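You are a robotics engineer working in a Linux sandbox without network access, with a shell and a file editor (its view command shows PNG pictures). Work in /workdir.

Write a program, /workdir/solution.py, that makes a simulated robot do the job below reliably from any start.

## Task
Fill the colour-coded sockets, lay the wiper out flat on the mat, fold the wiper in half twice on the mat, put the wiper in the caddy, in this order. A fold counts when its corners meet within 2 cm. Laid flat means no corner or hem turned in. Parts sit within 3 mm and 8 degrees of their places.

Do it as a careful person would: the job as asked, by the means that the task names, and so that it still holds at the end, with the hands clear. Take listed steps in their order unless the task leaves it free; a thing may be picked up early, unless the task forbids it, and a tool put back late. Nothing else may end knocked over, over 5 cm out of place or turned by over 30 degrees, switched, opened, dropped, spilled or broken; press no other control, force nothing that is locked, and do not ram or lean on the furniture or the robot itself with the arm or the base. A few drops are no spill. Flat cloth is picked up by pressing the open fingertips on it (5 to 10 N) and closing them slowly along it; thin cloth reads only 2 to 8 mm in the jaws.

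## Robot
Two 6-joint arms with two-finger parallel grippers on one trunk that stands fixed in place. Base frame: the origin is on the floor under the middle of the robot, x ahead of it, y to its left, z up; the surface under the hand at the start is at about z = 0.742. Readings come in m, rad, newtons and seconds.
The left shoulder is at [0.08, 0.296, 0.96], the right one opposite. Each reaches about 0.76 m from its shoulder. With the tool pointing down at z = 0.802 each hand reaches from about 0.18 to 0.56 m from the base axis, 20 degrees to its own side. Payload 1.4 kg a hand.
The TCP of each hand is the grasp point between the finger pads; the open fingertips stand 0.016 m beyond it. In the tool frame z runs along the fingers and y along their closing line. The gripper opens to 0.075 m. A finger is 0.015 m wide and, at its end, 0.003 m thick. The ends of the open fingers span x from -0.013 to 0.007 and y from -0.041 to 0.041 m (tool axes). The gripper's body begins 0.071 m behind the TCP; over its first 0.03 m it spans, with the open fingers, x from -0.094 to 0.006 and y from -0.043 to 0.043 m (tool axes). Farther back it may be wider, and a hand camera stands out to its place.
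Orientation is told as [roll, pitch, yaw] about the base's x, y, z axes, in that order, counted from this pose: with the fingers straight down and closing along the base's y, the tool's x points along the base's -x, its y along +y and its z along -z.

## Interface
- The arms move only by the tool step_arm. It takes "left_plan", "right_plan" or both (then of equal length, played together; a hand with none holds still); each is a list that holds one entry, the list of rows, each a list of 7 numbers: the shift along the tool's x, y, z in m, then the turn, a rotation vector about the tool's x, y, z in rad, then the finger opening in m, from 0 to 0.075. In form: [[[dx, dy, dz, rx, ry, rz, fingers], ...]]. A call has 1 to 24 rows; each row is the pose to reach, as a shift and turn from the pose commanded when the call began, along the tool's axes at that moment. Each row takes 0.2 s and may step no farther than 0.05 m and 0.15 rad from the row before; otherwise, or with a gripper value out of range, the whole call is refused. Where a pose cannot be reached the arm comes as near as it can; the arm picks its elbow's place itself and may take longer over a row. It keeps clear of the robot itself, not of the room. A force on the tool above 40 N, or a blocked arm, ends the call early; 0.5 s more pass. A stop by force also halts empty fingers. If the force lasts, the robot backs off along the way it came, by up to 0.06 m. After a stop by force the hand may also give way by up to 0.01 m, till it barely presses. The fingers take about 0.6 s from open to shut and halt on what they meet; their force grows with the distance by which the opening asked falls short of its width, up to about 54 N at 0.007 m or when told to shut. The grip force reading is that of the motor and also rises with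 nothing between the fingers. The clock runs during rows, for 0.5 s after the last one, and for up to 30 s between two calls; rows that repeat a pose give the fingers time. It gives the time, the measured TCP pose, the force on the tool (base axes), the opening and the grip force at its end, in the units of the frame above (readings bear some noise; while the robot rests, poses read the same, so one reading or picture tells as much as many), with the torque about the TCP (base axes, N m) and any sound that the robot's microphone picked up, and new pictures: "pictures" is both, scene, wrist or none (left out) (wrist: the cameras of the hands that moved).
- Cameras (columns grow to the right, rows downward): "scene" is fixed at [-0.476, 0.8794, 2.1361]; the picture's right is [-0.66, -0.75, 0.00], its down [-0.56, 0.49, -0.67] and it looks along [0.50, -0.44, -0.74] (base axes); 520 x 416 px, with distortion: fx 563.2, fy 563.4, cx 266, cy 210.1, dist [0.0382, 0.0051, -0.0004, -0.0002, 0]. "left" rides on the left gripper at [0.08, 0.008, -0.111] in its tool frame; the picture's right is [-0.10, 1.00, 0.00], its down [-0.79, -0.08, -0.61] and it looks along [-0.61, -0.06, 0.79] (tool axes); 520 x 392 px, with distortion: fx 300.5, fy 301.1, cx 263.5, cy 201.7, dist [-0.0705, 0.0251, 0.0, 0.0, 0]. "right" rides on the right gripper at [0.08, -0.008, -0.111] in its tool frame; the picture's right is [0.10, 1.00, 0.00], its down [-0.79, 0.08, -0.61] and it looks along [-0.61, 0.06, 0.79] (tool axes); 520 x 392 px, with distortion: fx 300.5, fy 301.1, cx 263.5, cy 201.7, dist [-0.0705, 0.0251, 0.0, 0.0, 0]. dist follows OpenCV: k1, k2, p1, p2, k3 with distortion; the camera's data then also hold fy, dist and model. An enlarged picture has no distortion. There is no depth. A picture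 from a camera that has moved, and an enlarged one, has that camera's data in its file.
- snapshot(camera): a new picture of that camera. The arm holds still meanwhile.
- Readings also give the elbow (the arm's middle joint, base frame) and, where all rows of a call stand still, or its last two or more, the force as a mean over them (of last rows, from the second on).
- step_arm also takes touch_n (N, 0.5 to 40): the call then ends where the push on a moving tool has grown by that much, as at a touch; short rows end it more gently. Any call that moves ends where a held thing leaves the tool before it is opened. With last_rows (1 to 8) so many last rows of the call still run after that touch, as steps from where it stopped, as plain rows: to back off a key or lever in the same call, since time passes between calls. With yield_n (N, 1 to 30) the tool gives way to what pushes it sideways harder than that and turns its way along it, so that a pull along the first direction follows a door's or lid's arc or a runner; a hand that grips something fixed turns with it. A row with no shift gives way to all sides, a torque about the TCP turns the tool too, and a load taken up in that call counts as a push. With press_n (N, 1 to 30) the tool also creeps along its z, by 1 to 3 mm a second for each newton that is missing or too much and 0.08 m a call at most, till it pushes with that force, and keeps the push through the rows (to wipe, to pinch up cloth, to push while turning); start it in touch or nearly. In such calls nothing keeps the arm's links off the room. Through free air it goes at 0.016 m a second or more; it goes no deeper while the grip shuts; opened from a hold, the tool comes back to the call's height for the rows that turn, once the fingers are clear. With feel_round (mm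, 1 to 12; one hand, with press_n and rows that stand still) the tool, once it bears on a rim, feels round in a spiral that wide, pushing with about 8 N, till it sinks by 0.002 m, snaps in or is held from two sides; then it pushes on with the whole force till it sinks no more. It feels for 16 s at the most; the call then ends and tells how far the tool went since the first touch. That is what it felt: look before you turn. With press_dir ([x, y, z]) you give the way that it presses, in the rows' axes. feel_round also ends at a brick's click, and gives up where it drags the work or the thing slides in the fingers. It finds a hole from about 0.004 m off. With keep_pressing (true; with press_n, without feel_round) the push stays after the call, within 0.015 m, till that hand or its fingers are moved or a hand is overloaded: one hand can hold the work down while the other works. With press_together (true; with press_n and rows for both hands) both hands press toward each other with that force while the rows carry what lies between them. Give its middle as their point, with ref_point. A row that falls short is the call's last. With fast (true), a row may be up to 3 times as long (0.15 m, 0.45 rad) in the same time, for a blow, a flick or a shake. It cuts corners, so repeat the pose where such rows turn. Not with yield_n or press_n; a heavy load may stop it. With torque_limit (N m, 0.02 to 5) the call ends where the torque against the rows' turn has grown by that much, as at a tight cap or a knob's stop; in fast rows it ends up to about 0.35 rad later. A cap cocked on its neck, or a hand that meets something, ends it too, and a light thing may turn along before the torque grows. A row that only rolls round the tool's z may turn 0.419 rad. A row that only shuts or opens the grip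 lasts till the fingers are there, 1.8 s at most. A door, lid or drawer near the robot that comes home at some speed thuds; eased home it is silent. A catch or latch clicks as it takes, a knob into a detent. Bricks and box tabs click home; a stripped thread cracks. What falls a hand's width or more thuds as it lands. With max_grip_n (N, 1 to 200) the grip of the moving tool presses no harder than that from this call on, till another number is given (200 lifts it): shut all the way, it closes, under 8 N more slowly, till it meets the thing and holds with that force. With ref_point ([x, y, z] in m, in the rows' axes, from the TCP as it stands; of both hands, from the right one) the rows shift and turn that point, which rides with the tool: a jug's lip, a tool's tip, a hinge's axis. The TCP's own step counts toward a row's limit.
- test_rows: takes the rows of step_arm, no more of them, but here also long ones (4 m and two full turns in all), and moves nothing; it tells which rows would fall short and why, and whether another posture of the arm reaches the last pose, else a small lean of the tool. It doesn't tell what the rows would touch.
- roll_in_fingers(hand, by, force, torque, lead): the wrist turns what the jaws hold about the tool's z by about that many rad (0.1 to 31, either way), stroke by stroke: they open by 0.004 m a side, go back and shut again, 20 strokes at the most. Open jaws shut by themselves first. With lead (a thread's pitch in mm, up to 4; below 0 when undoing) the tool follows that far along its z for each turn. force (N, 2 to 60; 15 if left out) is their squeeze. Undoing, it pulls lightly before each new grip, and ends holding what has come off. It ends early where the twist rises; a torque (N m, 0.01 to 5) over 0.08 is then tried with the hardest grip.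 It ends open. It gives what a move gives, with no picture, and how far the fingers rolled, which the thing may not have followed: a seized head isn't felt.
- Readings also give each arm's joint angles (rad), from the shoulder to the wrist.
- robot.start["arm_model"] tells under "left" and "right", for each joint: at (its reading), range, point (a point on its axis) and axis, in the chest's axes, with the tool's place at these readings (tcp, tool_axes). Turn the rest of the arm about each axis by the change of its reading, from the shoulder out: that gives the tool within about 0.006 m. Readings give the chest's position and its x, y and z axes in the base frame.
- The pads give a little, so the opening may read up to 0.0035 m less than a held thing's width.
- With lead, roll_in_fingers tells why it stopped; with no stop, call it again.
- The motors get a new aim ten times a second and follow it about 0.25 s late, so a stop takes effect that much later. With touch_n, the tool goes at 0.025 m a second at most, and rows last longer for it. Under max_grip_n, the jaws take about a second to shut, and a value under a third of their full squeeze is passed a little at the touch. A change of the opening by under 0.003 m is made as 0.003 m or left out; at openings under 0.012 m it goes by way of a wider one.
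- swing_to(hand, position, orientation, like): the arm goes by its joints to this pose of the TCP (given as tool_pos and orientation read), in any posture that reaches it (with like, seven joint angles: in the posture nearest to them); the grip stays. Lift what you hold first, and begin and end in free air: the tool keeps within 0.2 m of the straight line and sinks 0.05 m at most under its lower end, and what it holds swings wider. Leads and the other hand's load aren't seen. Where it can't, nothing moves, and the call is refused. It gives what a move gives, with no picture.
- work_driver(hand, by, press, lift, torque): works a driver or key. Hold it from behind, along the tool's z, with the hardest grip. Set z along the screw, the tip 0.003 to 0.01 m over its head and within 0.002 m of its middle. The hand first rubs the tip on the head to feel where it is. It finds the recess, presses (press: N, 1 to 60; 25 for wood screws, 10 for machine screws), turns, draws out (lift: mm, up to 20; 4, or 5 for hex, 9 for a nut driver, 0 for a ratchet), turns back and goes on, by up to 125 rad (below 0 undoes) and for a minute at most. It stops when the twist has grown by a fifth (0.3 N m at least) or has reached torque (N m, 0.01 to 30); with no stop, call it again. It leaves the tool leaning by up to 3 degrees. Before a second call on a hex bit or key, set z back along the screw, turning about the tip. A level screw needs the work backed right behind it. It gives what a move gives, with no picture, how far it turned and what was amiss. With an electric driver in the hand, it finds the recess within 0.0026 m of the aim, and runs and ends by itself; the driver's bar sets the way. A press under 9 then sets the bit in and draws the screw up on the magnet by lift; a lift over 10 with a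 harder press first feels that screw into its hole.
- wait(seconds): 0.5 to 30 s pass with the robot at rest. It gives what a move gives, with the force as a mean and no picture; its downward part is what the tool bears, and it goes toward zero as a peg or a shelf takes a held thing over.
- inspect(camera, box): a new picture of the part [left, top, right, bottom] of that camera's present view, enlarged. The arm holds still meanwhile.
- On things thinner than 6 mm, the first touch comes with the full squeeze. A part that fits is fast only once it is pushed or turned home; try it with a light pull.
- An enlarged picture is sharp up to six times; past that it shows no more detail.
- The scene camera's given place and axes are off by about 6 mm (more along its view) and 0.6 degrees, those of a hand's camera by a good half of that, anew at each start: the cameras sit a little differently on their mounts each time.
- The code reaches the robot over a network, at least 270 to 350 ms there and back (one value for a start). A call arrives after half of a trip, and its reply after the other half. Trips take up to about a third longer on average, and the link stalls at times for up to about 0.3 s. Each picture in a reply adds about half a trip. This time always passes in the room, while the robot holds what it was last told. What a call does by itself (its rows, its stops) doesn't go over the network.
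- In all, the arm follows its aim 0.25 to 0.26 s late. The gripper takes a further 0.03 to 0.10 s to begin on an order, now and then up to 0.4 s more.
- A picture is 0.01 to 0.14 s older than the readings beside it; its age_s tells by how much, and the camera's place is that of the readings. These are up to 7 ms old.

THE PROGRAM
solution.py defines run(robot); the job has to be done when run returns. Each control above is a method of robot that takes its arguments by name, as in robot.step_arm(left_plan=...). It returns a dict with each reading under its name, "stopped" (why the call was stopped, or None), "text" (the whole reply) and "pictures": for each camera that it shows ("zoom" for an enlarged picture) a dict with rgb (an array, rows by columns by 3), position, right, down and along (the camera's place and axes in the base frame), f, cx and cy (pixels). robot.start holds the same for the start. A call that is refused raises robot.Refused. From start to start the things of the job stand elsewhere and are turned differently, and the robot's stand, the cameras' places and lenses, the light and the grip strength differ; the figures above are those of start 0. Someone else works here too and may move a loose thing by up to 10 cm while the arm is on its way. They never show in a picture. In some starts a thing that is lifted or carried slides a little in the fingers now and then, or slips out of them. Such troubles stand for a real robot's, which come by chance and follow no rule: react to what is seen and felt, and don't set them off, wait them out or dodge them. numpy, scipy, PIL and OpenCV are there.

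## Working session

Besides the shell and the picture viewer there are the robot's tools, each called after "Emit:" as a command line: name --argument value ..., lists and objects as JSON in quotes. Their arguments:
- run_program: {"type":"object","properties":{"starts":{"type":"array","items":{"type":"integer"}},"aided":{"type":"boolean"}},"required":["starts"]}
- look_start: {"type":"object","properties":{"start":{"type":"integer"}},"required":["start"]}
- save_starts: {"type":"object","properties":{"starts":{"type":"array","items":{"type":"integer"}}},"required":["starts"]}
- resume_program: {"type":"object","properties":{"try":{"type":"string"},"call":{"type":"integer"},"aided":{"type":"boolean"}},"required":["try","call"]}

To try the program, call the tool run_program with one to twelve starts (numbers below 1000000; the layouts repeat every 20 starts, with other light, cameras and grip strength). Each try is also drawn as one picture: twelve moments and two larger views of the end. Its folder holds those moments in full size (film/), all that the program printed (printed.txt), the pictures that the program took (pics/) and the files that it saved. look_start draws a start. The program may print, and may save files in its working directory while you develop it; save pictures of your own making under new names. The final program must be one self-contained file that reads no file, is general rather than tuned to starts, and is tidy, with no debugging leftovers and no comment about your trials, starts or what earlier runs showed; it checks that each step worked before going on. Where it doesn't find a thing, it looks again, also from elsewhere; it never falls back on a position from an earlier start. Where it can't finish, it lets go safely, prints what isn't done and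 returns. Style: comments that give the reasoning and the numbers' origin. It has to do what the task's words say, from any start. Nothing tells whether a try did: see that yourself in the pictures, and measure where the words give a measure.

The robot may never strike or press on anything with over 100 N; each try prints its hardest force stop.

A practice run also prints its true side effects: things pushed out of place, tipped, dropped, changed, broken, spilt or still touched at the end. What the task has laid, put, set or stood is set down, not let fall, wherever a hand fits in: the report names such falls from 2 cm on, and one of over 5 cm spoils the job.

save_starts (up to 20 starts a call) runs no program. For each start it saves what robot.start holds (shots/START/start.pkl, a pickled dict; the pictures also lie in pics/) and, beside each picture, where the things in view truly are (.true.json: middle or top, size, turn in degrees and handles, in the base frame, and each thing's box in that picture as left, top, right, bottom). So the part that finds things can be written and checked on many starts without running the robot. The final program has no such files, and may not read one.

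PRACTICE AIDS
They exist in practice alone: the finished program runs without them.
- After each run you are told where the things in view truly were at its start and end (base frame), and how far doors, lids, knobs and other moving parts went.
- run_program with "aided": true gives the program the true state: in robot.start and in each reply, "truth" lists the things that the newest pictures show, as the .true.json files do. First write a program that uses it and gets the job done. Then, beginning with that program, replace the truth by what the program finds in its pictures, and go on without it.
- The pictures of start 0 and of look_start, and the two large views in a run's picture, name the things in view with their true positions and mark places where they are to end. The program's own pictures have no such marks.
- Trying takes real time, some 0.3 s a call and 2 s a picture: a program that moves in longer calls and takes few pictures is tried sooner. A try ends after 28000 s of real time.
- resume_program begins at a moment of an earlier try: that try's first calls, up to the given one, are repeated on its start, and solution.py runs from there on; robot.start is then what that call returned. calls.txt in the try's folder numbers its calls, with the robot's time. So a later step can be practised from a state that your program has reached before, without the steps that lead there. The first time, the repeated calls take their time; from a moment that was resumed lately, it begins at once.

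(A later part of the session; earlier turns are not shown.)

View /workdir/tmp/a.png

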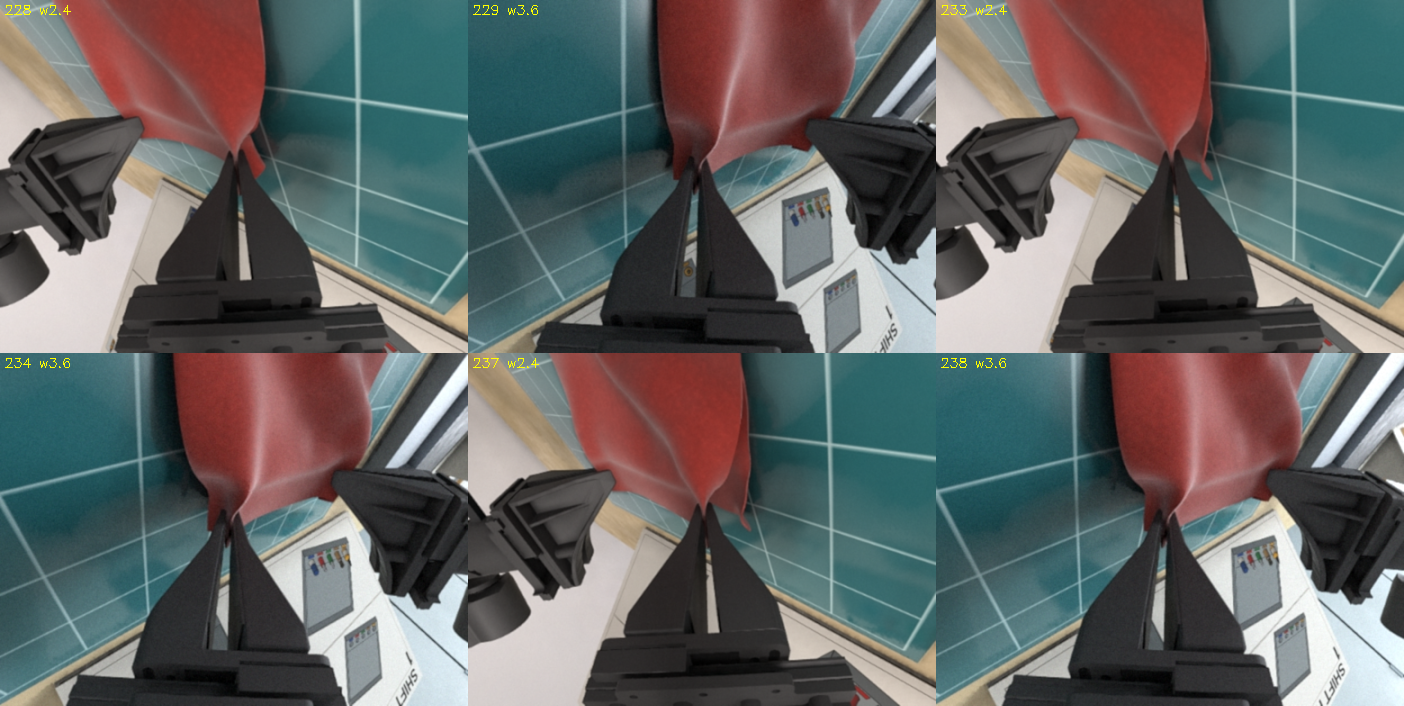

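```bash
cd /workdir && wc -l src/*.py && cat src/10_geometry.py src/20_arm.py
```

```text
  158 src/10_geometry.py
   79 src/15_vision.py
  348 src/20_arm.py
  197 src/30_mat.py
  253 src/50_parts.py
  354 src/55_kitting.py
   81 src/60_wiper.py
  261 src/65_folding.py
 1731 total
import copy

import cv2
import numpy as np
from scipy import ndimage
from scipy.optimize import least_squares
from scipy.spatial.transform import Rotation

# ---------------------------------------------------------------------------------------------
# Geometry and cameras
# ---------------------------------------------------------------------------------------------

MAT_Z = 0.742                       # the work surface, as given
TABLE_Z = MAT_Z - 0.002             # the mat is 2 mm thick
OPEN = 0.075                        # the widest opening of the fingers
TIP = np.array([0.0, 0.0, 0.016])   # the fingertips in the tool frame; all poses below are theirs
DOWN = np.diag([-1.0, 1.0, -1.0])   # the tool's axes at roll = pitch = yaw = 0
UP = np.array([0.0, 0.0, 1.0])


class Unfinished(Exception):
    """A step can't be done; the text says why."""


def turn(rotvec):
    return Rotation.from_rotvec(rotvec).as_matrix()


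def rotvec(matrix):
    return Rotation.from_matrix(matrix).as_rotvec()


def unit(v):
    v = np.asarray(v, float)
    return v / np.linalg.norm(v, axis=-1, keepdims=True)


def dist(a, b):
    return np.linalg.norm(np.asarray(a, float) - b, axis=-1)


def wrap(value, period=2 * np.pi):
    return (value + period / 2) % period - period / 2


def heading(angle):
    return np.array([np.cos(angle), np.sin(angle)])


def angle_of(v):
    return float(np.arctan2(v[1], v[0]))


def across(v):
    """The plane vector a quarter turn to the left of v."""
    return np.stack([-v[..., 1], v[..., 0]], -1)


def at(xy, z):
    """Plane points with a height added."""
    xy = np.asarray(xy, float)[..., :2]
    return np.concatenate([xy, np.broadcast_to(z, xy.shape[:-1])[..., None]], -1)


def orthonormal(matrix):
    u, _, vt = np.linalg.svd(matrix)
    return u @ vt


def tool(yaw, tilt=0.0, roll=0.0):
    """Tool axes for a hand that faces `yaw`, its fingers leaning that way by `tilt`."""
    return Rotation.from_euler("ZYX", [yaw, -tilt, roll]).as_matrix() @ DOWN


def between(a, b, share):
    """The pose (place, axes) that share of the way from pose a to pose b."""
    return a[0] + share * (b[0] - a[0]), a[1] @ turn(share * rotvec(a[1].T @ b[1]))


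class Camera:
    """A picture together with the pose and lens that took it."""

    def __init__(self, picture):
        self.rgb = picture["rgb"]
        self.p = np.array(picture["position"], float)
        self.R = orthonormal(np.stack([picture["right"], picture["down"], picture["along"]], 1))
        self.f = picture["f"]
        self.K = np.array([[self.f, 0, picture["cx"]], [0, picture.get("fy", self.f), picture["cy"]], [0, 0, 1.0]])
        self.lens = np.array(picture.get("dist", np.zeros(5)), float)
        self.clear = np.ones(self.rgb.shape[:2], bool)      # the pixels that the robot doesn't hide

    def placed(self, p, R):
        other = copy.copy(self)
        other.p, other.R = p, R
        return other

    def nudged(self, step):
        """Shifted by step[:3] and turned by step[3:] about its own place, in base axes."""
        return self.placed(self.p + step[:3], turn(step[3:6]) @ self.R)

    def pixel(self, points):
        q = (np.asarray(points, float) - self.p) @ self.R
        depth = np.maximum(q[..., 2], 1e-4)
        x, y = q[..., 0] / depth, q[..., 1] / depth
        r2 = np.minimum(x * x + y * y, 3.0)     # the lens polynomial means nothing far outside
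        k1, k2, p1, p2, k3 = self.lens
        gain = 1 + r2 * (k1 + r2 * (k2 + r2 * k3))
        xd = x * gain + 2 * p1 * x * y + p2 * (r2 + 2 * x * x)
        yd = y * gain + p1 * (r2 + 2 * y * y) + 2 * p2 * x * y
        return np.stack([self.K[0, 0] * xd + self.K[0, 2], self.K[1, 1] * yd + self.K[1, 2]], -1)

    def ray(self, pixels):
        pixels = np.asarray(pixels, float)
        flat = cv2.undistortPoints(pixels.reshape(-1, 1, 2), self.K, self.lens).reshape(pixels.shape)
        return at(flat, 1.0) @ self.R.T

    def on_plane(self, pixels, z):
        d = self.ray(pixels)
        return (self.p + d * ((z - self.p[2]) / np.minimum(d[..., 2], -1e-3))[..., None])[..., :2]

    def inside(self, pixels, margin=2):
        height, width = self.rgb.shape[:2]
        return ((pixels >= margin) & (pixels <= [width - 1 - margin, height - 1 - margin])).all(-1)

    def sample(self, image, points):
        """Values of an image of this camera where the points appear (0 outside it)."""
        return sample(image, self.pixel(points))


def sample(image, pixels):
    pixels = np.clip(pixels, -10, 1e4)
    rows = [pixels[..., 1], pixels[..., 0]]
    image = np.asarray(image, np.float32)
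    if image.ndim == 2:
        return ndimage.map_coordinates(image, rows, order=1)
    return np.stack([ndimage.map_coordinates(image[..., c], rows, order=1) for c in range(image.shape[2])], -1)


def smooth(image, sigma):
    return cv2.GaussianBlur(np.asarray(image, np.float32), (0, 0), sigma)


def disc(radius):
    return cv2.getStructuringElement(cv2.MORPH_ELLIPSE, (2 * radius + 1, 2 * radius + 1))


def opened(mask, radius):
    return cv2.morphologyEx(mask.astype(np.uint8), cv2.MORPH_OPEN, disc(radius)) > 0


def grown(mask, radius):
    return cv2.dilate(mask.astype(np.uint8), disc(radius)) > 0


def plane_grid(centre, half, step):
    """Plane points round a centre; the first index runs along x, the second along y."""
    axes = [c + np.arange(-h, h + step / 2, step) for c, h in zip(centre, np.broadcast_to(half, 2))]
    return np.stack(np.meshgrid(*axes, indexing="ij"), -1)


# ---------------------------------------------------------------------------------------------
# The arms: joint model, calibration and motion
# ---------------------------------------------------------------------------------------------

JOINTS = [0, 1, 3, 4, 5, 6]     # of the seven angles read, the third belongs to no joint
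DEG = np.pi / 180

# What is unknown of an arm, as (typical value, spread); both come from fitting this model to
# pictures of the mat's grid.  The wrist's zero points are by far the largest part.
ERRORS = np.array(
    [(0, s * DEG) for s in (0.7, 0.7, 0.7, 4, 2, 3)]                    # 0-5   joint zeros
    + [(0, s) for s in (0.02, 0.015, 0.004)]                            # 6-8   place of the arm's foot
    + [(0, 0.4 * DEG), (-0.9 * DEG, 0.3 * DEG)]                         # 9-10  lean of that foot
    + [(0, s) for s in (0.003, 0.003, 0.005)]                           # 11-13 camera on its mount
    + [(0, 0.3 * DEG)] * 3                                              # 14-16 turn of that camera
    + [(0.33 * DEG, 0.15 * DEG)] * 2                                    # 17-18 wrist sag per N m
    + [(0.16 * DEG, 0.06 * DEG)])                                       # 19    half the gears' play
STIFFNESS = np.array([80, 80, 80, 12, 12, 12])   # N m per rad, from pressing on the mat
# The open fingers' corners that the camera sees outermost: the opening and one finger's thickness apart.
APEXES = np.array([[0.0065, -0.039, -0.0012], [0.0065, 0.039, -0.0012]])
# Hulls of a shut finger and of the gripper's body, from the fingertips, as the hand's camera shows them.
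FINGER = np.array([(x, y, z) for z, far, thick in ((0.001, -0.004, 0.004), (-0.08, -0.068, 0.028))
                   for x in (0.0075, far) for y in (-0.001, thick)])
PALM = np.array([(x, y, z) for x, z, half in ((0.01, -0.073, 0.068), (-0.06, -0.065, 0.068), (-0.06, -0.125, 0.07),
                                              (0.01, -0.11, 0.05)) for y in (-half, half)])
DECK = 0.16, 0.865      # the front and the top of the robot's own deck, as the hands' cameras show them


def hand_room(p, R, opening, points):
    """How far a hand at this pose, with its camera, stays from the nearest of the points."""
    x, y, z = ((np.reshape(points, (-1, 3)) - p) @ R).T
    y, up = np.abs(y), np.maximum(-z, 0)

    def outside(*gaps):
        return np.linalg.norm([np.maximum(np.maximum(low, high), 0) for low, high in gaps], axis=0)

    # A finger is a wedge: going up, it gains 0.7 mm in breadth and 0.32 mm in thickness per mm.
    finger = outside((-0.013 - 0.7 * up - x, x - 0.008), (opening / 2 - y, y - opening / 2 - 0.003 - 0.32 * up),
                     (z, up - 0.09))
    body = outside((-0.094 - x, x - 0.01), (y - 0.07, 0), (0.072 - up, 0))
    camera = outside((-x, x - 0.11), (y - 0.035, 0), (0.105 - up, 0))
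    return np.min([finger, body, camera], initial=1.0)


class Arm:
    """Turns what one arm reads into where its hand truly is, and back."""

    def __init__(self, start, name):
        self.name = name
        self.side = 1 if name == "left" else -1
        model = start["arm_model"][name]
        origin, axes = np.array(start["chest position"]), np.array(start["chest axes"]).T
        self.home = np.array(model["at"])[JOINTS]
        self.limits = np.array(model["range"])[JOINTS]
        self.pivots = origin + np.array(model["point"])[JOINTS] @ axes.T
        self.axes = unit(np.array(model["axis"])[JOINTS] @ axes.T)
        self.home_R = orthonormal(axes @ np.array(model["tool_axes"]).T)
        self.home_p = origin + axes @ model["tcp"] + self.home_R @ TIP
        self.foot = self.pivots[0, :2]

        self.errors = ERRORS[:, 0].copy()
        self.sightings = []         # (joint angles, their last directions, camera as read, camera as seen)
        self.apex_rays = None       # directions of the open fingertips in the camera's frame
        self.q = self.home
        self.way = np.zeros(6)
        self.read(start)
        self.command = self.read_p, self.read_R
        self.anchored = False       # whether the command is known exactly
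        self.gap = OPEN
        camera = Camera(start["pictures"][name])
        self.lens = camera
        self.mount_p = self.read_R.T @ (camera.p - self.read_p)
        self.mount_R = self.read_R.T @ camera.R

    def read(self, reply):
        def value(key):
            return np.array(reply[f"{self.name}_{key}"], float)

        q = value("joint angles")[JOINTS]
        self.way = np.clip(self.way + (q - self.q) / 0.003, -1, 1)     # the play is crossed in about 0.006 rad
        self.q = q
        self.read_R = Rotation.from_euler("xyz", value("orientation")).as_matrix() @ DOWN
        self.read_p = value("tool_pos") + self.read_R @ TIP
        self.force = value("ft_force")
        self.width = float(value("finger_gap"))

    def chain(self, q):
        """Fingertip pose, joint axes and joint points at the angles q (which may be stacked)."""
        R, t = np.eye(3), np.zeros(3)
        axes, pivots = [], []
        for j in range(6):
            axes.append(np.broadcast_to(R @ self.axes[j], q.shape[:-1] + (3,)))
            pivots.append(np.broadcast_to(R @ self.pivots[j] + t, q.shape[:-1] + (3,)))
            R = R @ turn((q[..., j, None] - self.home[j]) * self.axes[j])
            t = pivots[-1] - R @ self.pivots[j]
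        return R @ self.home_p + t, R @ self.home_R, np.stack(axes, -2), np.stack(pivots, -2)

    def correct(self, p, R, q, way=0.0, errors=None):
        """The true fingertip pose for a pose read at the angles q."""
        e = self.errors if errors is None else errors
        p0, R0, axes, pivots = self.chain(q)
        # The hand's weight (about 0.7 kg, 0.1 m behind the tips, and two 0.4 kg motors) bends the
        # wrist and, where it outweighs friction, settles which side of its play a joint rests on.
        arm = 0.7 * ((p0 + R0 @ [-0.04, 0, -0.106])[..., None, :] - pivots)
        arm[..., 3, :] += 0.4 * (pivots[..., 4, :] + pivots[..., 5, :] - 2 * pivots[..., 3, :])
        arm[..., 4, :] += 0.4 * (pivots[..., 5, :] - pivots[..., 4, :])
        load = (np.cross(arm, -9.81 * UP) * axes).sum(-1) * [1, 0, 0, 1, 1, 1]
        play = e[19] * np.tanh((load - 0.05 * way) / 0.04) * [1, 0, 0, 1, 1, 1]
        p1, R1, _, _ = self.chain(q + e[:6] + load * [0, 0, 0, e[17], e[18], 0] + play)
        lean = turn([e[9], e[10], 0])
        change = lean @ R1 @ np.swapaxes(R0, -1, -2)
        p1 = self.pivots[0] + (p1 - self.pivots[0]) @ lean.T + e[6:9]
        return p1 + (change @ (p - p0)[..., None])[..., 0], change @ R

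    @property
    def pose(self):
        return self.correct(self.read_p, self.read_R, self.q, self.way)

    def mount(self, errors=None):
        """The camera's true place and axes in the fingertips' frame."""
        e = self.errors if errors is None else errors
        return self.mount_p + e[11:14], turn(e[14:17]) @ self.mount_R

    def camera_at(self, p, R, camera=None):
        """This hand's camera with the fingertips truly at the given pose."""
        mount_p, mount_R = self.mount()
        return (camera or self.lens).placed(p + R @ mount_p, R @ mount_R)

    def pose_of(self, camera):
        """The fingertip pose that goes with a true pose of this hand's camera."""
        mount_p, mount_R = self.mount()
        R = camera.R @ mount_R.T
        return camera.p - R @ mount_p, R

    def true_camera(self, picture):
        camera = Camera(picture)
        R = camera.R @ self.mount_R.T
        p = camera.p - R @ self.mount_p
        true = self.camera_at(*self.correct(p, R, self.q, self.way), camera)
        true.reading = self.q, self.way, p, R
        true.clear = self.unhidden(camera, self.width)
        if true.p[0] < DECK[0] + 0.02:      # from here the deck may be in the way
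            size = camera.rgb.shape[1::-1]
            pixels = plane_grid(np.divide(size, 2), np.divide(size, 2), 4).transpose(1, 0, 2)
            past_deck = (true.on_plane(pixels, DECK[1])[..., 0] > DECK[0] + 0.003).astype(np.uint8)
            true.clear &= cv2.resize(past_deck, size) > 0
        return true

    def unhidden(self, camera, opening):
        """The pixels of this hand's camera that its own gripper leaves free."""
        view = self.camera_at(np.zeros(3), np.eye(3), camera)
        hidden = np.zeros(camera.rgb.shape[:2], np.uint8)
        for corners in (FINGER + [0, opening / 2, 0], (FINGER + [0, opening / 2, 0]) * [1, -1, 1], PALM):
            cv2.fillConvexPoly(hidden, cv2.convexHull(np.round(view.pixel(corners)).astype(np.int32)), 1)
        return hidden == 0

    def learn(self, seen):
        """Refits the errors with one more picture whose true pose is known."""
        self.sightings.append((*seen.reading, seen.p, seen.R))
        self.refit()

    def refit(self):
        q, way, p, R, seen_p, seen_R = map(np.array, zip(*self.sightings))

        def misfit(scaled, trust):
            e = ERRORS[:, 0] + scaled * ERRORS[:, 1]
            true_p, true_R = self.correct(p, R, q, way, e)
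            mount_p, mount_R = self.mount(e)
            # A grid picture gives the camera's pose to about 0.5 mm and 0.1 degrees.
            each = np.hstack([(true_p + true_R @ mount_p - seen_p) / 0.0005,
                              rotvec(true_R @ mount_R @ np.swapaxes(seen_R, 1, 2)) / (0.1 * DEG)])
            rest = [scaled]
            if self.apex_rays is not None:
                rays = self.apex_rays @ mount_R.T
                rays = rays / rays[:, 2:]
                apex = mount_p + rays.mean(0) * np.ptp(APEXES[:, 1]) / np.ptp(rays[:, 1])
                rest.append((apex - APEXES.mean(0)) / [0.0005, 0.0004, 0.0008])
            return np.concatenate([(each * trust[:, None]).ravel(), *rest])

        scaled, trust = (self.errors - ERRORS[:, 0]) / ERRORS[:, 1], np.ones(len(q))
        for _ in range(3):      # pictures that disagree with the others count for less each round
            scaled = least_squares(misfit, scaled, args=(trust,), max_nfev=4).x
            each = misfit(scaled, np.ones(len(q)))[:6 * len(q)].reshape(-1, 6)
            trust = 1 / np.sqrt(1 + (each ** 2).mean(1) / 4)
        self.errors = ERRORS[:, 0] + scaled * ERRORS[:, 1]

    def solve(self, p, R, q=None):
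        """Joint angles, as read, that truly put the fingertips at the pose; None if out of reach."""
        q = self.q if q is None else q
        for _ in range(25):
            p0, R0, axes, pivots = self.chain(q)
            p1, R1 = self.correct(p0, R0, q)
            miss = np.r_[p - p1, 0.2 * rotvec(R @ R1.T)]        # 0.2 m: about the hand's length
            if np.linalg.norm(miss) < 1e-4:
                return q
            jacobian = np.vstack([np.cross(axes, p0 - pivots).T, 0.2 * axes.T])
            step = np.linalg.solve(jacobian.T @ jacobian + 1e-5 * np.eye(6), jacobian.T @ miss)
            moved = np.clip(q + step * min(1, 0.5 / np.abs(step).max()), *self.limits.T)
            moved[2] = max(moved[2], 0.3)       # the elbow is straight at about 0.24 rad; stay above it
            if np.abs(moved - q).max() < 1e-5:
                break
            q = moved
        return None

    def strain(self, q, force):
        """By how much the soft joints must be commanded past q to press straight down with a force."""
        p, _, axes, pivots = self.chain(q)
        return -force * np.cross(axes, p - pivots)[:, 2] / STIFFNESS

    def ease(self, p, R):
        """How far (rad) the pose keeps every joint from its end and the elbow from straight."""
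        q = self.solve(p, R, self.home)
        if q is None:
            return -1.0
        return min((q - self.limits[:, 0]).min(), (self.limits[:, 1] - q).min(), (q[2] - 0.45) / 2)

    def least_lean(self, points, axes, least=0.0):
        """The smallest lean for which the hand, turned to axes(lean), reaches all the points; else 0.7."""
        for lean in np.arange(least, 0.66, 0.075):
            if all(self.ease(p, axes(lean)) > 0.03 for p in points):
                return lean
        return 0.7

    def least_tilt(self, points, yaw, least=0.0):
        return self.least_lean(points, lambda tilt: tool(yaw, tilt), least)

    def outward(self, point):
        """The direction in which the arm points when it reaches for a point."""
        return angle_of(np.asarray(point)[:2] - self.foot)


class Rig:
    """Both arms and the robot's calls, in true coordinates."""

    def __init__(self, robot):
        self.robot = robot
        self.left, self.right = self.arms = Arm(robot.start, "left"), Arm(robot.start, "right")
        self.scene = Camera(robot.start["pictures"]["scene"])
        self.mat = None             # the mat's middle, once it is found

    def step(self, rows, **options):
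        """One call of step_arm; `rows` maps each arm that moves to its rows."""
        plans = {f"{arm.name}_plan": [[[float(v) for v in row] for row in plan]] for arm, plan in rows.items()}
        reply = self.robot.step_arm(**plans, pictures="none", **options)
        for arm in self.arms:
            arm.read(reply)
        for arm, plan in rows.items():
            arm.gap = float(plan[-1][6])
        return reply

    def follow(self, paths, **options):
        """Runs each arm through its list of (place, axes, opening), all lists equally long.

        A fourth entry, if there is one, is a force (N) with which the tips are to press down there.
        Returns why the robot stopped early, or None.
        """
        aims = {}
        for arm, path in paths.items():
            q, aims[arm] = arm.q, []
            for p, R, gap, *press in path:
                q = arm.solve(p, R, q)
                if q is None:
                    raise Unfinished(f"the {arm.name} hand can't reach {np.round(p, 3)}")
                p, R = arm.chain(q + arm.strain(q, sum(press)))[:2]
                aims[arm].append((p - R @ TIP, R, gap))
        rows = {arm: [(arm.command[0] - arm.command[1] @ TIP, arm.command[1], arm.gap)] for arm in aims}
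        for i in range(len(path)):      # rows longer than the robot takes (0.05 m, 0.15 rad) are split
            pairs = {arm: (rows[arm][-1], aims[arm][i]) for arm in aims}
            count = int(max(max(dist(a[0], b[0]) / 0.048, np.linalg.norm(rotvec(a[1].T @ b[1])) / 0.145)
                            for a, b in pairs.values())) + 1
            for arm, (a, b) in pairs.items():
                rows[arm] += [(*between(a, b, (k + 1) / count), b[2]) for k in range(count)]
        for first in range(0, len(rows[arm]) - 1, 24):
            plans = {}
            for arm, plan in rows.items():
                p0, R0, _ = plan[first]
                plans[arm] = [[*(R0.T @ (p - p0)), *rotvec(R0.T @ R), gap] for p, R, gap in plan[first + 1:first + 25]]
            reply = self.step(plans, **options)
            stopped = reply["stopped"] or ("a row fell short" if "short" in reply["text"] else None)
            for arm, plan in rows.items():
                p, R, _ = plan[:first + 25][-1]
                arm.command = p + R @ TIP, R
            if stopped:
                # After a stop the robot takes the places reached as its command, for both arms.
                for arm in self.arms if reply["stopped"] else rows:
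                    arm.command, arm.anchored = (arm.read_p, arm.read_R), False
                return stopped
        return None

    def line(self, goals, pace=0.04, hold=0):
        """Straight paths from the commanded poses to the goals, in rows of at most `pace` m."""
        starts, count = {}, 1
        for arm, (p, R, _) in goals.items():
            q = arm.solve(*arm.correct(*arm.command, arm.q))
            starts[arm] = p0, R0 = arm.correct(*arm.command, arm.q if q is None else q)
            count = max(count, dist(p, p0) / pace, np.linalg.norm(rotvec(R0.T @ R)) / min(0.12, 6 * pace))
        shares = np.r_[np.linspace(0, 1, int(np.ceil(count)) + 1)[1:], np.ones(hold)]
        paths = {}
        for arm, (p, R, gap) in goals.items():
            paths[arm] = [(*between(starts[arm], (p, R), s), arm.gap if gap is None else gap) for s in shares]
        return paths

    def move(self, goals, pace=0.04, hold=0, **options):
        """Moves arms straight to their (place, axes, opening); an opening of None stays."""
        return self.follow(self.line(goals, pace, hold), **options)

    def fly(self, goals, pace=0.04, hold=0, **options):
        """A move that ends in free air, and must not be stopped."""
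        stopped = self.move(goals, pace, hold, **options)
        if stopped:
            raise Unfinished(f"a move was cut short: {stopped}")
        for arm, (p, _, _) in goals.items():
            if not arm.anchored and p[2] > MAT_Z + 0.07:
                self.anchor(arm)

    def anchor(self, arm):
        """Rows count from the last command, which a stop leaves uncertain; a swing names it outright."""
        p, R = arm.command
        try:
            reply = self.robot.swing_to(hand=arm.name, position=(p - R @ TIP).tolist(), like=np.insert(arm.q, 2, 0).tolist(),
                                        orientation=Rotation.from_matrix(R @ DOWN).as_euler("xyz").tolist())
        except self.robot.Refused:
            return
        arm.read(reply)
        arm.anchored = True

    def allows(self, arm, poses):
        """Whether the robot would take a hand through these poses; it keeps it clear of its own body."""
        (p0, R0), q, rows = arm.command, arm.q, []
        for p, R in poses:
            q = arm.solve(p, R, q)
            if q is None:
                return False
            p, R = arm.chain(q)[:2]
            rows.append([float(v) for v in (*(R0.T @ (p - R @ TIP - p0 + R0 @ TIP)), *rotvec(R0.T @ R), arm.gap)])
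        return "short" not in self.robot.test_rows(**{f"{arm.name}_plan": [rows]})["text"]

    def grip(self, openings, rows=3, **options):
        """Sets the fingers without moving the arms."""
        return self.step({arm: [[0] * 6 + [gap]] * rows for arm, gap in openings.items()}, **options)

    def look(self, arm, box=None):
        """A picture from a hand, enlarged to `box` if given, with the camera's true pose."""
        if box is None:
            return arm.true_camera(self.robot.snapshot(camera=arm.name)["pictures"][arm.name])
        return arm.true_camera(self.robot.inspect(camera=arm.name, box=[int(v) for v in box])["pictures"]["zoom"])
```

```bash
cd /workdir && cat src/60_wiper.py src/65_folding.py
```

```text
# ---------------------------------------------------------------------------------------------
# The wiper, as the cameras show it
# ---------------------------------------------------------------------------------------------

WIPER = np.array([0.338, 0.278])        # its sides, measured in pictures
HEM_Z = MAT_Z + 0.002


def red_on_plane(cameras, points):
    """Which of the points the cameras see, and which of those as red."""
    seen = red = 0
    for camera in cameras:
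        pixels = camera.pixel(points)
        # Glancing views blur the hem, so they count for less.
        weight = (sample(camera.clear, pixels) > 0.99) * (camera.p[2] - MAT_Z) / dist(points, camera.p) ** 3
        seen, red = seen + weight, red + weight * sample(colour_masks(camera.rgb)["red"], pixels)
    return seen > 0, red > 0.5 * seen


class Outline:
    """The wiper seen from above, and the four-sided figure that fits it best."""

    def __init__(self, cameras, near, z=HEM_Z):
        grid = plane_grid(near, 0.4, 0.002)
        seen, red = red_on_plane(cameras, at(grid, z))
        pieces = ndimage.label(opened(red, 1))[0]
        cloth = ndimage.binary_fill_holes(pieces == np.bincount(pieces.ravel(), minlength=2)[1:].argmax() + 1)
        self.area = cloth.sum() * 0.002 ** 2
        self.found = self.area > 0.004      # the red gauge shows a third of that at most
        if not self.found:
            return
        around = grown(cloth, 1) & ~cloth
        self.points, self.unseen = grid[cloth], grid[around & ~seen]
        self.hem = grid[around & seen | cloth & grown(around & seen, 1)]

        box = cv2.boxPoints(cv2.minAreaRect(self.points.astype(np.float32))).astype(float)
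        self.corners = box[np.argsort(np.arctan2(*(box - box.mean(0)).T[::-1]))]
        for scale in (0.008, 0.003):
            self.fit_sides(scale)
        self.centre = self.corners.mean(0)

    def depths(self, points):
        """How far points lie inside each side."""
        inward = across(unit(np.roll(self.corners, -1, 0) - self.corners))
        return ((points[..., None, :] - self.corners) * inward).sum(-1)

    def fit_sides(self, scale):
        depths, lines = self.depths(self.hem), []
        for i, (a, b) in enumerate(zip(self.corners, np.roll(self.corners, -1, 0))):
            mine = depths.argmin(1) == i
            share, depth = (self.hem[mine] - a) @ (b - a) / dist(a, b) ** 2, depths[mine, i]
            ends = least_squares(lambda e: np.r_[e[0] + share * (e[1] - e[0]) - depth, 0.3 * e], [0, 0],
                                 loss="soft_l1", f_scale=scale, x_scale=0.01).x
            lines.append(np.cross(*at([a, b] + ends[:, None] * across(unit(b - a)), 1.0)))
        crossings = np.cross(np.roll(lines, 1, 0), lines)
        self.corners = crossings[:, :2] / crossings[:, 2:]

    def facing(self, ahead):
        """Orders the corners near left, near right, far right, far left, looking about along `ahead`."""
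        first = np.argmax(unit(self.corners - np.roll(self.corners, 1, 0)) @ -ahead)
        self.corners = near_left, near_right, far_right, far_left = np.roll(self.corners, -first, 0)
        along, aside = far_left + far_right - near_left - near_right, near_left + far_left - near_right - far_right
        self.size = np.array([dist(along, 0), dist(aside, 0)]) / 2
        self.ahead = unit(unit(along) - across(unit(aside)))
        self.left = across(self.ahead)
        return self

    def flaw(self):
        """How far the hem strays from the figure, and how much of each corner is missing."""
        return np.abs(self.depths(self.hem).min(1)).max(), dist(self.points[:, None], self.corners).min(0)

    def agrees(self, camera, z=HEM_Z):
        """Whether a later picture still shows the wiper here, to within 8 mm."""
        grid = plane_grid(self.centre, 0.3, 0.004)
        seen, red = red_on_plane([camera], at(grid, z))
        seen &= dist(grid, camera.p[:2]) < 1.2 * (camera.p[2] - z)
        depth = self.depths(grid).min(-1)
        wrong = seen & np.where(red, depth < -0.008, depth > 0.008) & (depth > -0.03)
        return wrong.sum() < 40


# ---------------------------------------------------------------------------------------------
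# Steps 2 to 4: the wiper is laid out, folded twice and put away
# ---------------------------------------------------------------------------------------------

def touching(xy, R, floor=MAT_Z):
    """Where the fingertips rest on cloth; a leaning tip meets it with its edge, 7 mm off its line."""
    return at(xy, floor + 0.001 + 0.007 * abs(R[2, 0]))


def rolled(ahead, side, spin, roll, pitch):
    """Axes of a hand that leans out to its own side by `roll` and is spun inward about its fingers."""
    return tool(angle_of(ahead), pitch, -side * roll) @ turn([0, 0, side * spin])


def polyline(corners, steps):
    """Rows along straight pieces between corners, no entry changing by more than its step."""
    corners = np.array(corners, float)
    return [row for a, b in zip(corners, corners[1:])
            for row in np.linspace(a, b, int(np.max(np.abs(b - a) / steps)) + 2)[1:]]


class Folding:
    def __init__(self, rig, kitting):
        self.rig, self.kitting = rig, kitting
        self.near_edge, self.right_edge = rig.mat - MAT_HALF
        self.place = rig.mat + [-0.03, -0.33]       # where the wiper is expected
        self.ahead = np.array([1.0, 0.0])           # about the direction of its long side as it lay flat

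    # -- Looking

    def view(self, arm, target, height=0.96):
        """A picture with the target in the part of it that the fingers leave free."""
        yaw = arm.outward(target)
        for tilt in np.arange(-0.1, 0.7, 0.1):
            R = tool(yaw, tilt)
            p = at(target + target - arm.camera_at(at(target, height), R).on_plane([260, 120], MAT_Z), height)
            while p[0] < 0.25:      # keeps the camera off the robot's own deck
                p[0] += 0.01
            if arm.ease(p, R) > 0.03:
                self.rig.fly({arm: (p, R, OPEN)}, hold=1)
                return [self.rig.look(arm)]
        return []

    def survey(self, arm, z=HEM_Z):
        """Finds the wiper, and looks from more places until its whole hem has been seen."""
        cameras = self.view(arm, self.place)
        search = [self.place + shift for shift in ([0, -0.2], [0.15, 0], [0, 0.2], [-0.15, 0])] + [self.rig.mat]
        for _ in range(8):
            outline = Outline(cameras, self.place, z) if cameras else None
            if outline and outline.found:
                self.place = outline.centre
                if len(outline.unseen) < 4:
                    break
                # The next view is aimed where most of the hem is still hidden.
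                target = outline.unseen[(dist(outline.unseen[:, None], outline.unseen) < 0.1).sum(1).argmax()]
            elif search:
                target = search.pop(0)
            cameras += self.view(arm, target)
        if not (outline and outline.found):
            raise Unfinished("the wiper is nowhere to be seen")
        self.ahead = outline.facing(self.ahead).ahead
        return outline

    # -- Touching

    def press(self, spots, opening, force, outline=None, floor=MAT_Z):
        """Sets open fingertips down at {arm: (place, axes)}; returns the places commanded.

        Just before, each hand's camera checks that the wiper is still where the outline has it.
        """
        rig = self.rig
        rig.fly({arm: (at(xy, floor + 0.06), R, opening) for arm, (xy, R) in spots.items()})
        if outline and not all(outline.agrees(rig.look(arm)) for arm in spots):
            raise Unfinished("the wiper is no longer where it was")
        rig.fly({arm: (touching(xy, R, floor) + 0.012 * UP, R, opening) for arm, (xy, R) in spots.items()}, pace=0.015)
        aims = {arm: touching(xy + 0.7 * (xy - arm.pose[0][:2]), R, floor) for arm, (xy, R) in spots.items()}
        self.go({arm: [(aims[arm], R, opening, force * share) for share in (0, 0.3, 0.6, 1, 1)]
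                 for arm, (_, R) in spots.items()})
        return aims

    def go(self, paths):
        stopped = self.rig.follow(paths)
        if stopped:
            raise Unfinished(f"a move with the wiper was cut short: {stopped}")

    def pinch(self, spots, opening, force, outline=None, shift=(0, 0)):
        """Presses on the wiper and closes slowly along it, while the hands move by `shift`."""
        aims = self.press(spots, opening, force, outline)

        def row(arm, gap, share):
            return aims[arm] + at(shift, 0) * (1 - gap / opening), spots[arm][1], gap, force * share

        for _ in range(4):
            # A pleat that buckles between the fingers can be taken for a lost hold, which ends the call.
            gap = min(arm.width for arm in spots)
            rows = polyline([(gap, 1), (0, 1)], 0.0045) + [(0, 1)] * 3 + [(0, 0.5), (0, 0)]
            if not self.rig.follow({arm: [row(arm, *r) for r in [(gap, 1)] + rows] for arm in spots}):
                break
        self.check_hold(spots)

    def check_hold(self, arms):
        for arm in arms:
            if arm.width < 0.001:       # empty fingers read 0, a single pleat 1.7 mm or more
                raise Unfinished(f"the {arm.name} hand has no hold on the wiper")

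    def rise(self, *arms):
        self.rig.fly({arm: (at(arm.pose[0], max(arm.pose[0][2], 0.8)), arm.pose[1], None) for arm in arms}, pace=0.015)

    def slide(self, arm, outline, offset, stations, floor=MAT_Z):
        """Slides the wiper through (x, y, turn) stations of its centre, under two open fingertips.

        They hold it better than the mat does, so it follows them like a stiff card.
        """
        rows = np.array(polyline([(*outline.centre, 0)] + stations, [0.015, 0.015, 0.08]))
        spots = rows[:, :2] + (turn(rows[:, 2:] * UP) @ at(offset, 0))[:, :2]
        yaws = rows[:, 2] + np.mean([arm.outward(xy) for xy in spots] - rows[:, 2])
        tilt = max(arm.least_tilt([at(xy, floor), at(xy, floor + 0.06)], yaw)
                   for xy, yaw in zip(spots[::-6], yaws[::-6]))
        start = outline.centre + offset
        self.press({arm: (start, tool(yaws[0] - rows[0, 2], tilt))}, OPEN, 3, outline, floor)
        R = tool(yaws[-1], tilt)
        self.go({arm: [(touching(xy, R, floor), tool(yaw, tilt), OPEN, 3) for xy, yaw in zip(spots, yaws)]})
        # Friction leaves the soft arm about 8 mm behind.
        end = touching(2 * spots[-1] - arm.pose[0][:2], R, floor)
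        self.go({arm: [(end, R, OPEN, 3)] * 2 + [(touching(spots[-1], R, floor), R, OPEN, 0)]})
        self.rise(arm)
        self.place, self.ahead = rows[-1, :2], heading(angle_of(outline.ahead) + rows[-1, 2])

    # -- Step 2: flat on the mat

    def lay_out(self, outline):
        """One move toward the flat wiper's place on the mat; says whether it is there already.

        A hem that meets the mat's 2 mm step head on is turned under.  So one corner is lifted over
        the step, and the hem then climbs it slantwise, starting from that corner.
        """
        arm, mat = self.rig.right, self.rig.mat
        # At x = 0.48 both hands reach it well and have room to lay the first fold toward the robot.
        goal = np.array([np.clip(0.48, mat[0] - 0.04, mat[0] + 0.04), mat[1] - 0.03])
        angle, hem = angle_of(outline.ahead), outline.corners[[0, 3]]
        if dist(outline.centre, goal) < 0.02 and abs(angle) < 0.08:
            return True
        lead = hem[:, 1].argmax()
        onto = hem[:, 1] - self.right_edge
        slant = max(abs(angle), 0.3) * (1 if lead else -1) - angle
        offsets = (at(outline.corners - outline.centre, 0) @ turn(slant * UP).T)[:, :2]
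        x = max(goal[0] - 0.03, self.near_edge + 0.02 - offsets[:, 0].min())

        def station(corner, depth):
            return x, self.right_edge + depth - offsets[3 * corner, 1], slant

        stations = [(*goal, -angle)]
        if onto.max() < 0.01:
            if onto.max() < -0.04 or abs(slant) > 0.1:
                self.slide(arm, outline, np.zeros(2), [station(lead, -0.02)])
            else:
                self.lift_corner(outline, hem[lead], 0.045 - onto.max())
            return False
        if onto.min() < 0.01:
            stations[:0] = station(lead, max(onto.max(), 0.03)), station(1 - lead, 0.03)
        self.slide(arm, outline, 0.04 * outline.left, stations)
        return False

    def lift_corner(self, outline, corner, by):
        """Pinches a corner up and draws it to the left, and the rest of the wiper after it."""
        arm = self.rig.right
        inward = outline.ahead * np.sign((outline.centre - corner) @ outline.ahead)
        xy, yaw = corner + 0.016 * inward - 0.028 * outline.left, angle_of(outline.ahead)
        end = xy + [0, by + 0.015]
        R = tool(yaw, arm.least_tilt([at(xy, MAT_Z), at(end, MAT_Z + 0.06)], yaw))
        self.pinch({arm: (xy, R)}, 0.04, 7, outline)
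        rows = polyline([at(xy, MAT_Z), at(xy, MAT_Z + 0.02), at(end, MAT_Z + 0.02), at(end, MAT_Z + 0.008)], 0.01)
        self.go({arm: [(p, R, 0) for p in rows]})
        self.rig.grip({arm: 0.04}, rows=4)
        self.rise(arm)
        self.place = outline.centre + [0, by]

    # -- Step 3: the folds

    def fold_first(self, outline):
        """Lifts the wiper by the middles of its long hems, so that the halves hang together, and lays it down."""
        rig, ahead = self.rig, outline.ahead
        spots = {rig.left: outline.corners[[0, 3]].mean(0) - 0.025 * outline.left,
                 rig.right: outline.corners[[1, 2]].mean(0) + 0.025 * outline.left}

        def axes(arm, lean):    # the hands face each other; leaning ahead as well, they reach farther
            return turn(-lean * at(outline.left, 0)) @ tool(angle_of(-arm.side * outline.left), 0.45)

        def lean_for(shift, height):
            return max(arm.least_lean([at(xy + shift * ahead, MAT_Z + height)], lambda lean: axes(arm, lean))
                       for arm, xy in spots.items())

        top = max(self.near_edge + 0.22 - outline.centre[0], 0.01)
        lean = lean_for(top, 0.18)
        self.pinch({arm: (xy, axes(arm, 0)) for arm, xy in spots.items()}, 0.04, 7, outline)
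        # The halves hang 14 to 17 cm long.  Their hems are first brushed along the mat until they trail, and
        # then kept taut on the way down; set down slack, the lower hem would be rolled under.
        way = [(0, 0.18), (0, 0.17), (0.07, 0.137), (0.12, 0.1), (0.165, 0.052), (0.19, 0.015), (0.21, 0.006)]
        rows = polyline([(0, 0.005, 0)] + [(top - back, height, lean * (1 - back / 0.21)) for back, height in way], [0.011, 0.011, 0.1])
        self.go({arm: [(at(xy + shift * ahead, MAT_Z + height), axes(arm, lean), 0) for shift, height, lean in rows]
                 for arm, xy in spots.items()})
        self.check_hold(spots)
        rig.grip({arm: 0.04 for arm in spots}, rows=4)
        self.rise(*spots)
        park(rig, rig.left)
        self.place = outline.centre + (top - 0.135) * ahead

    def turn_strip(self, outline):
        """Slides the strip to where the second fold is made: pointing ahead, its open side to the left."""
        # Nearer than 0.27 the hands would meet the robot's deck; farther left, the parts in their sockets.
        goal = np.array([max(0.275, self.near_edge + 0.015) + WIPER[1] / 2, min(self.rig.mat[1] + 0.055, -0.03)])
        angle = np.pi / 2 - angle_of(outline.ahead)
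        if dist(outline.centre, goal) < 0.012 and abs(angle) < 0.06:
            return True
        # While it turns, its corners are to stay on the mat.
        pivot = np.maximum(goal, self.rig.mat - MAT_HALF + 0.175)
        stations = [(*pivot, 0), (*pivot, angle)] if abs(angle) > 0.3 else []
        self.slide(self.rig.right, outline, np.zeros(2), stations + [(*goal, angle)])
        return False

    def fold_second(self, outline, roll=0.6, short=0.012, back=0.04):
        """Carries the strip's far end over onto its near end."""
        rig, ahead = self.rig, -outline.left
        near_left, near_right, far_right, far_left = np.roll(outline.corners, 1, 0)
        hands = {rig.right: (far_right, near_right, 0.04, 2.3), rig.left: (far_left, near_left, 0.05, 2.8)}
        starts, ends, pitches = {}, {}, {}
        for arm, (far, near, opening, _) in hands.items():
            inward = -arm.side * across(ahead)
            starts[arm] = far - 0.014 * ahead + (opening + 0.007) * inward
            ends[arm] = near + (0.014 + short) * ahead + (opening + 0.007) * inward
            xy, yaw = starts[arm] - opening / 2 * inward, angle_of(ahead)
            pitch = pitches[arm] = arm.least_tilt([at(starts[arm], MAT_Z), at(xy, MAT_Z + 0.06)], yaw, 0.15)
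            rig.fly({arm: (at(xy - 0.06 * inward, 0.87), rolled(ahead, arm.side, 0, 0.3, pitch), opening)})
            self.pinch({arm: (xy, tool(yaw, pitch))}, opening, 8, outline if arm is rig.right else None, opening / 2 * inward)
            rig.fly({arm: (at(starts[arm], MAT_Z + 0.012), rolled(ahead, arm.side, 0, roll, min(pitch, 0.35)), 0)}, pace=0.01)
        self.mark('pinched')
        paths = {arm: [] for arm in hands}
        for t in np.linspace(0, 1, 31)[1:]:
            share = (1 - np.cos(np.pi * t)) / 2
            height = MAT_Z + 0.014 + 0.08 * np.sin(np.pi * t) * (1.15 - 0.3 * share)
            for arm, (*_, spin) in hands.items():
                R = rolled(ahead, arm.side, np.interp(t, [0, 0.1, 0.42, 0.8, 1], [0, 0.15, 1.57, spin - 0.15, spin]), roll,
                           min(pitches[arm], 0.35) * (1 - share))
                paths[arm].append((at(starts[arm] + share * (ends[arm] - starts[arm]), height), R, 0))
        self.go({arm: path[:20] for arm, path in paths.items()})
        self.mark('arc')
        self.go({arm: path[20:] for arm, path in paths.items()})
        self.check_hold(hands)
        self.mark('down')
        rig.grip({arm: 0.02 for arm in hands})
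        for out, up, less, pace in ((back, 0.012, 0.2, 0.008), (back + 0.01, 0.1, 0.4, 0.02)):
            rig.fly({arm: (paths[arm][-1][0] + at(arm.side * out * across(ahead), up),
                           rolled(ahead, arm.side, spin - less, roll, 0), None) for arm, (*_, spin) in hands.items()}, pace)
        rig.fly({arm: (at(ends[arm] + [0.04, arm.side * 0.12], 0.92), rolled(ahead, arm.side, 1.0, 0.3, 0), None) for arm in hands})
        park(rig, rig.left)
        self.place = outline.centre - 0.07 * ahead

    def mark(self, tag):
        pass
```

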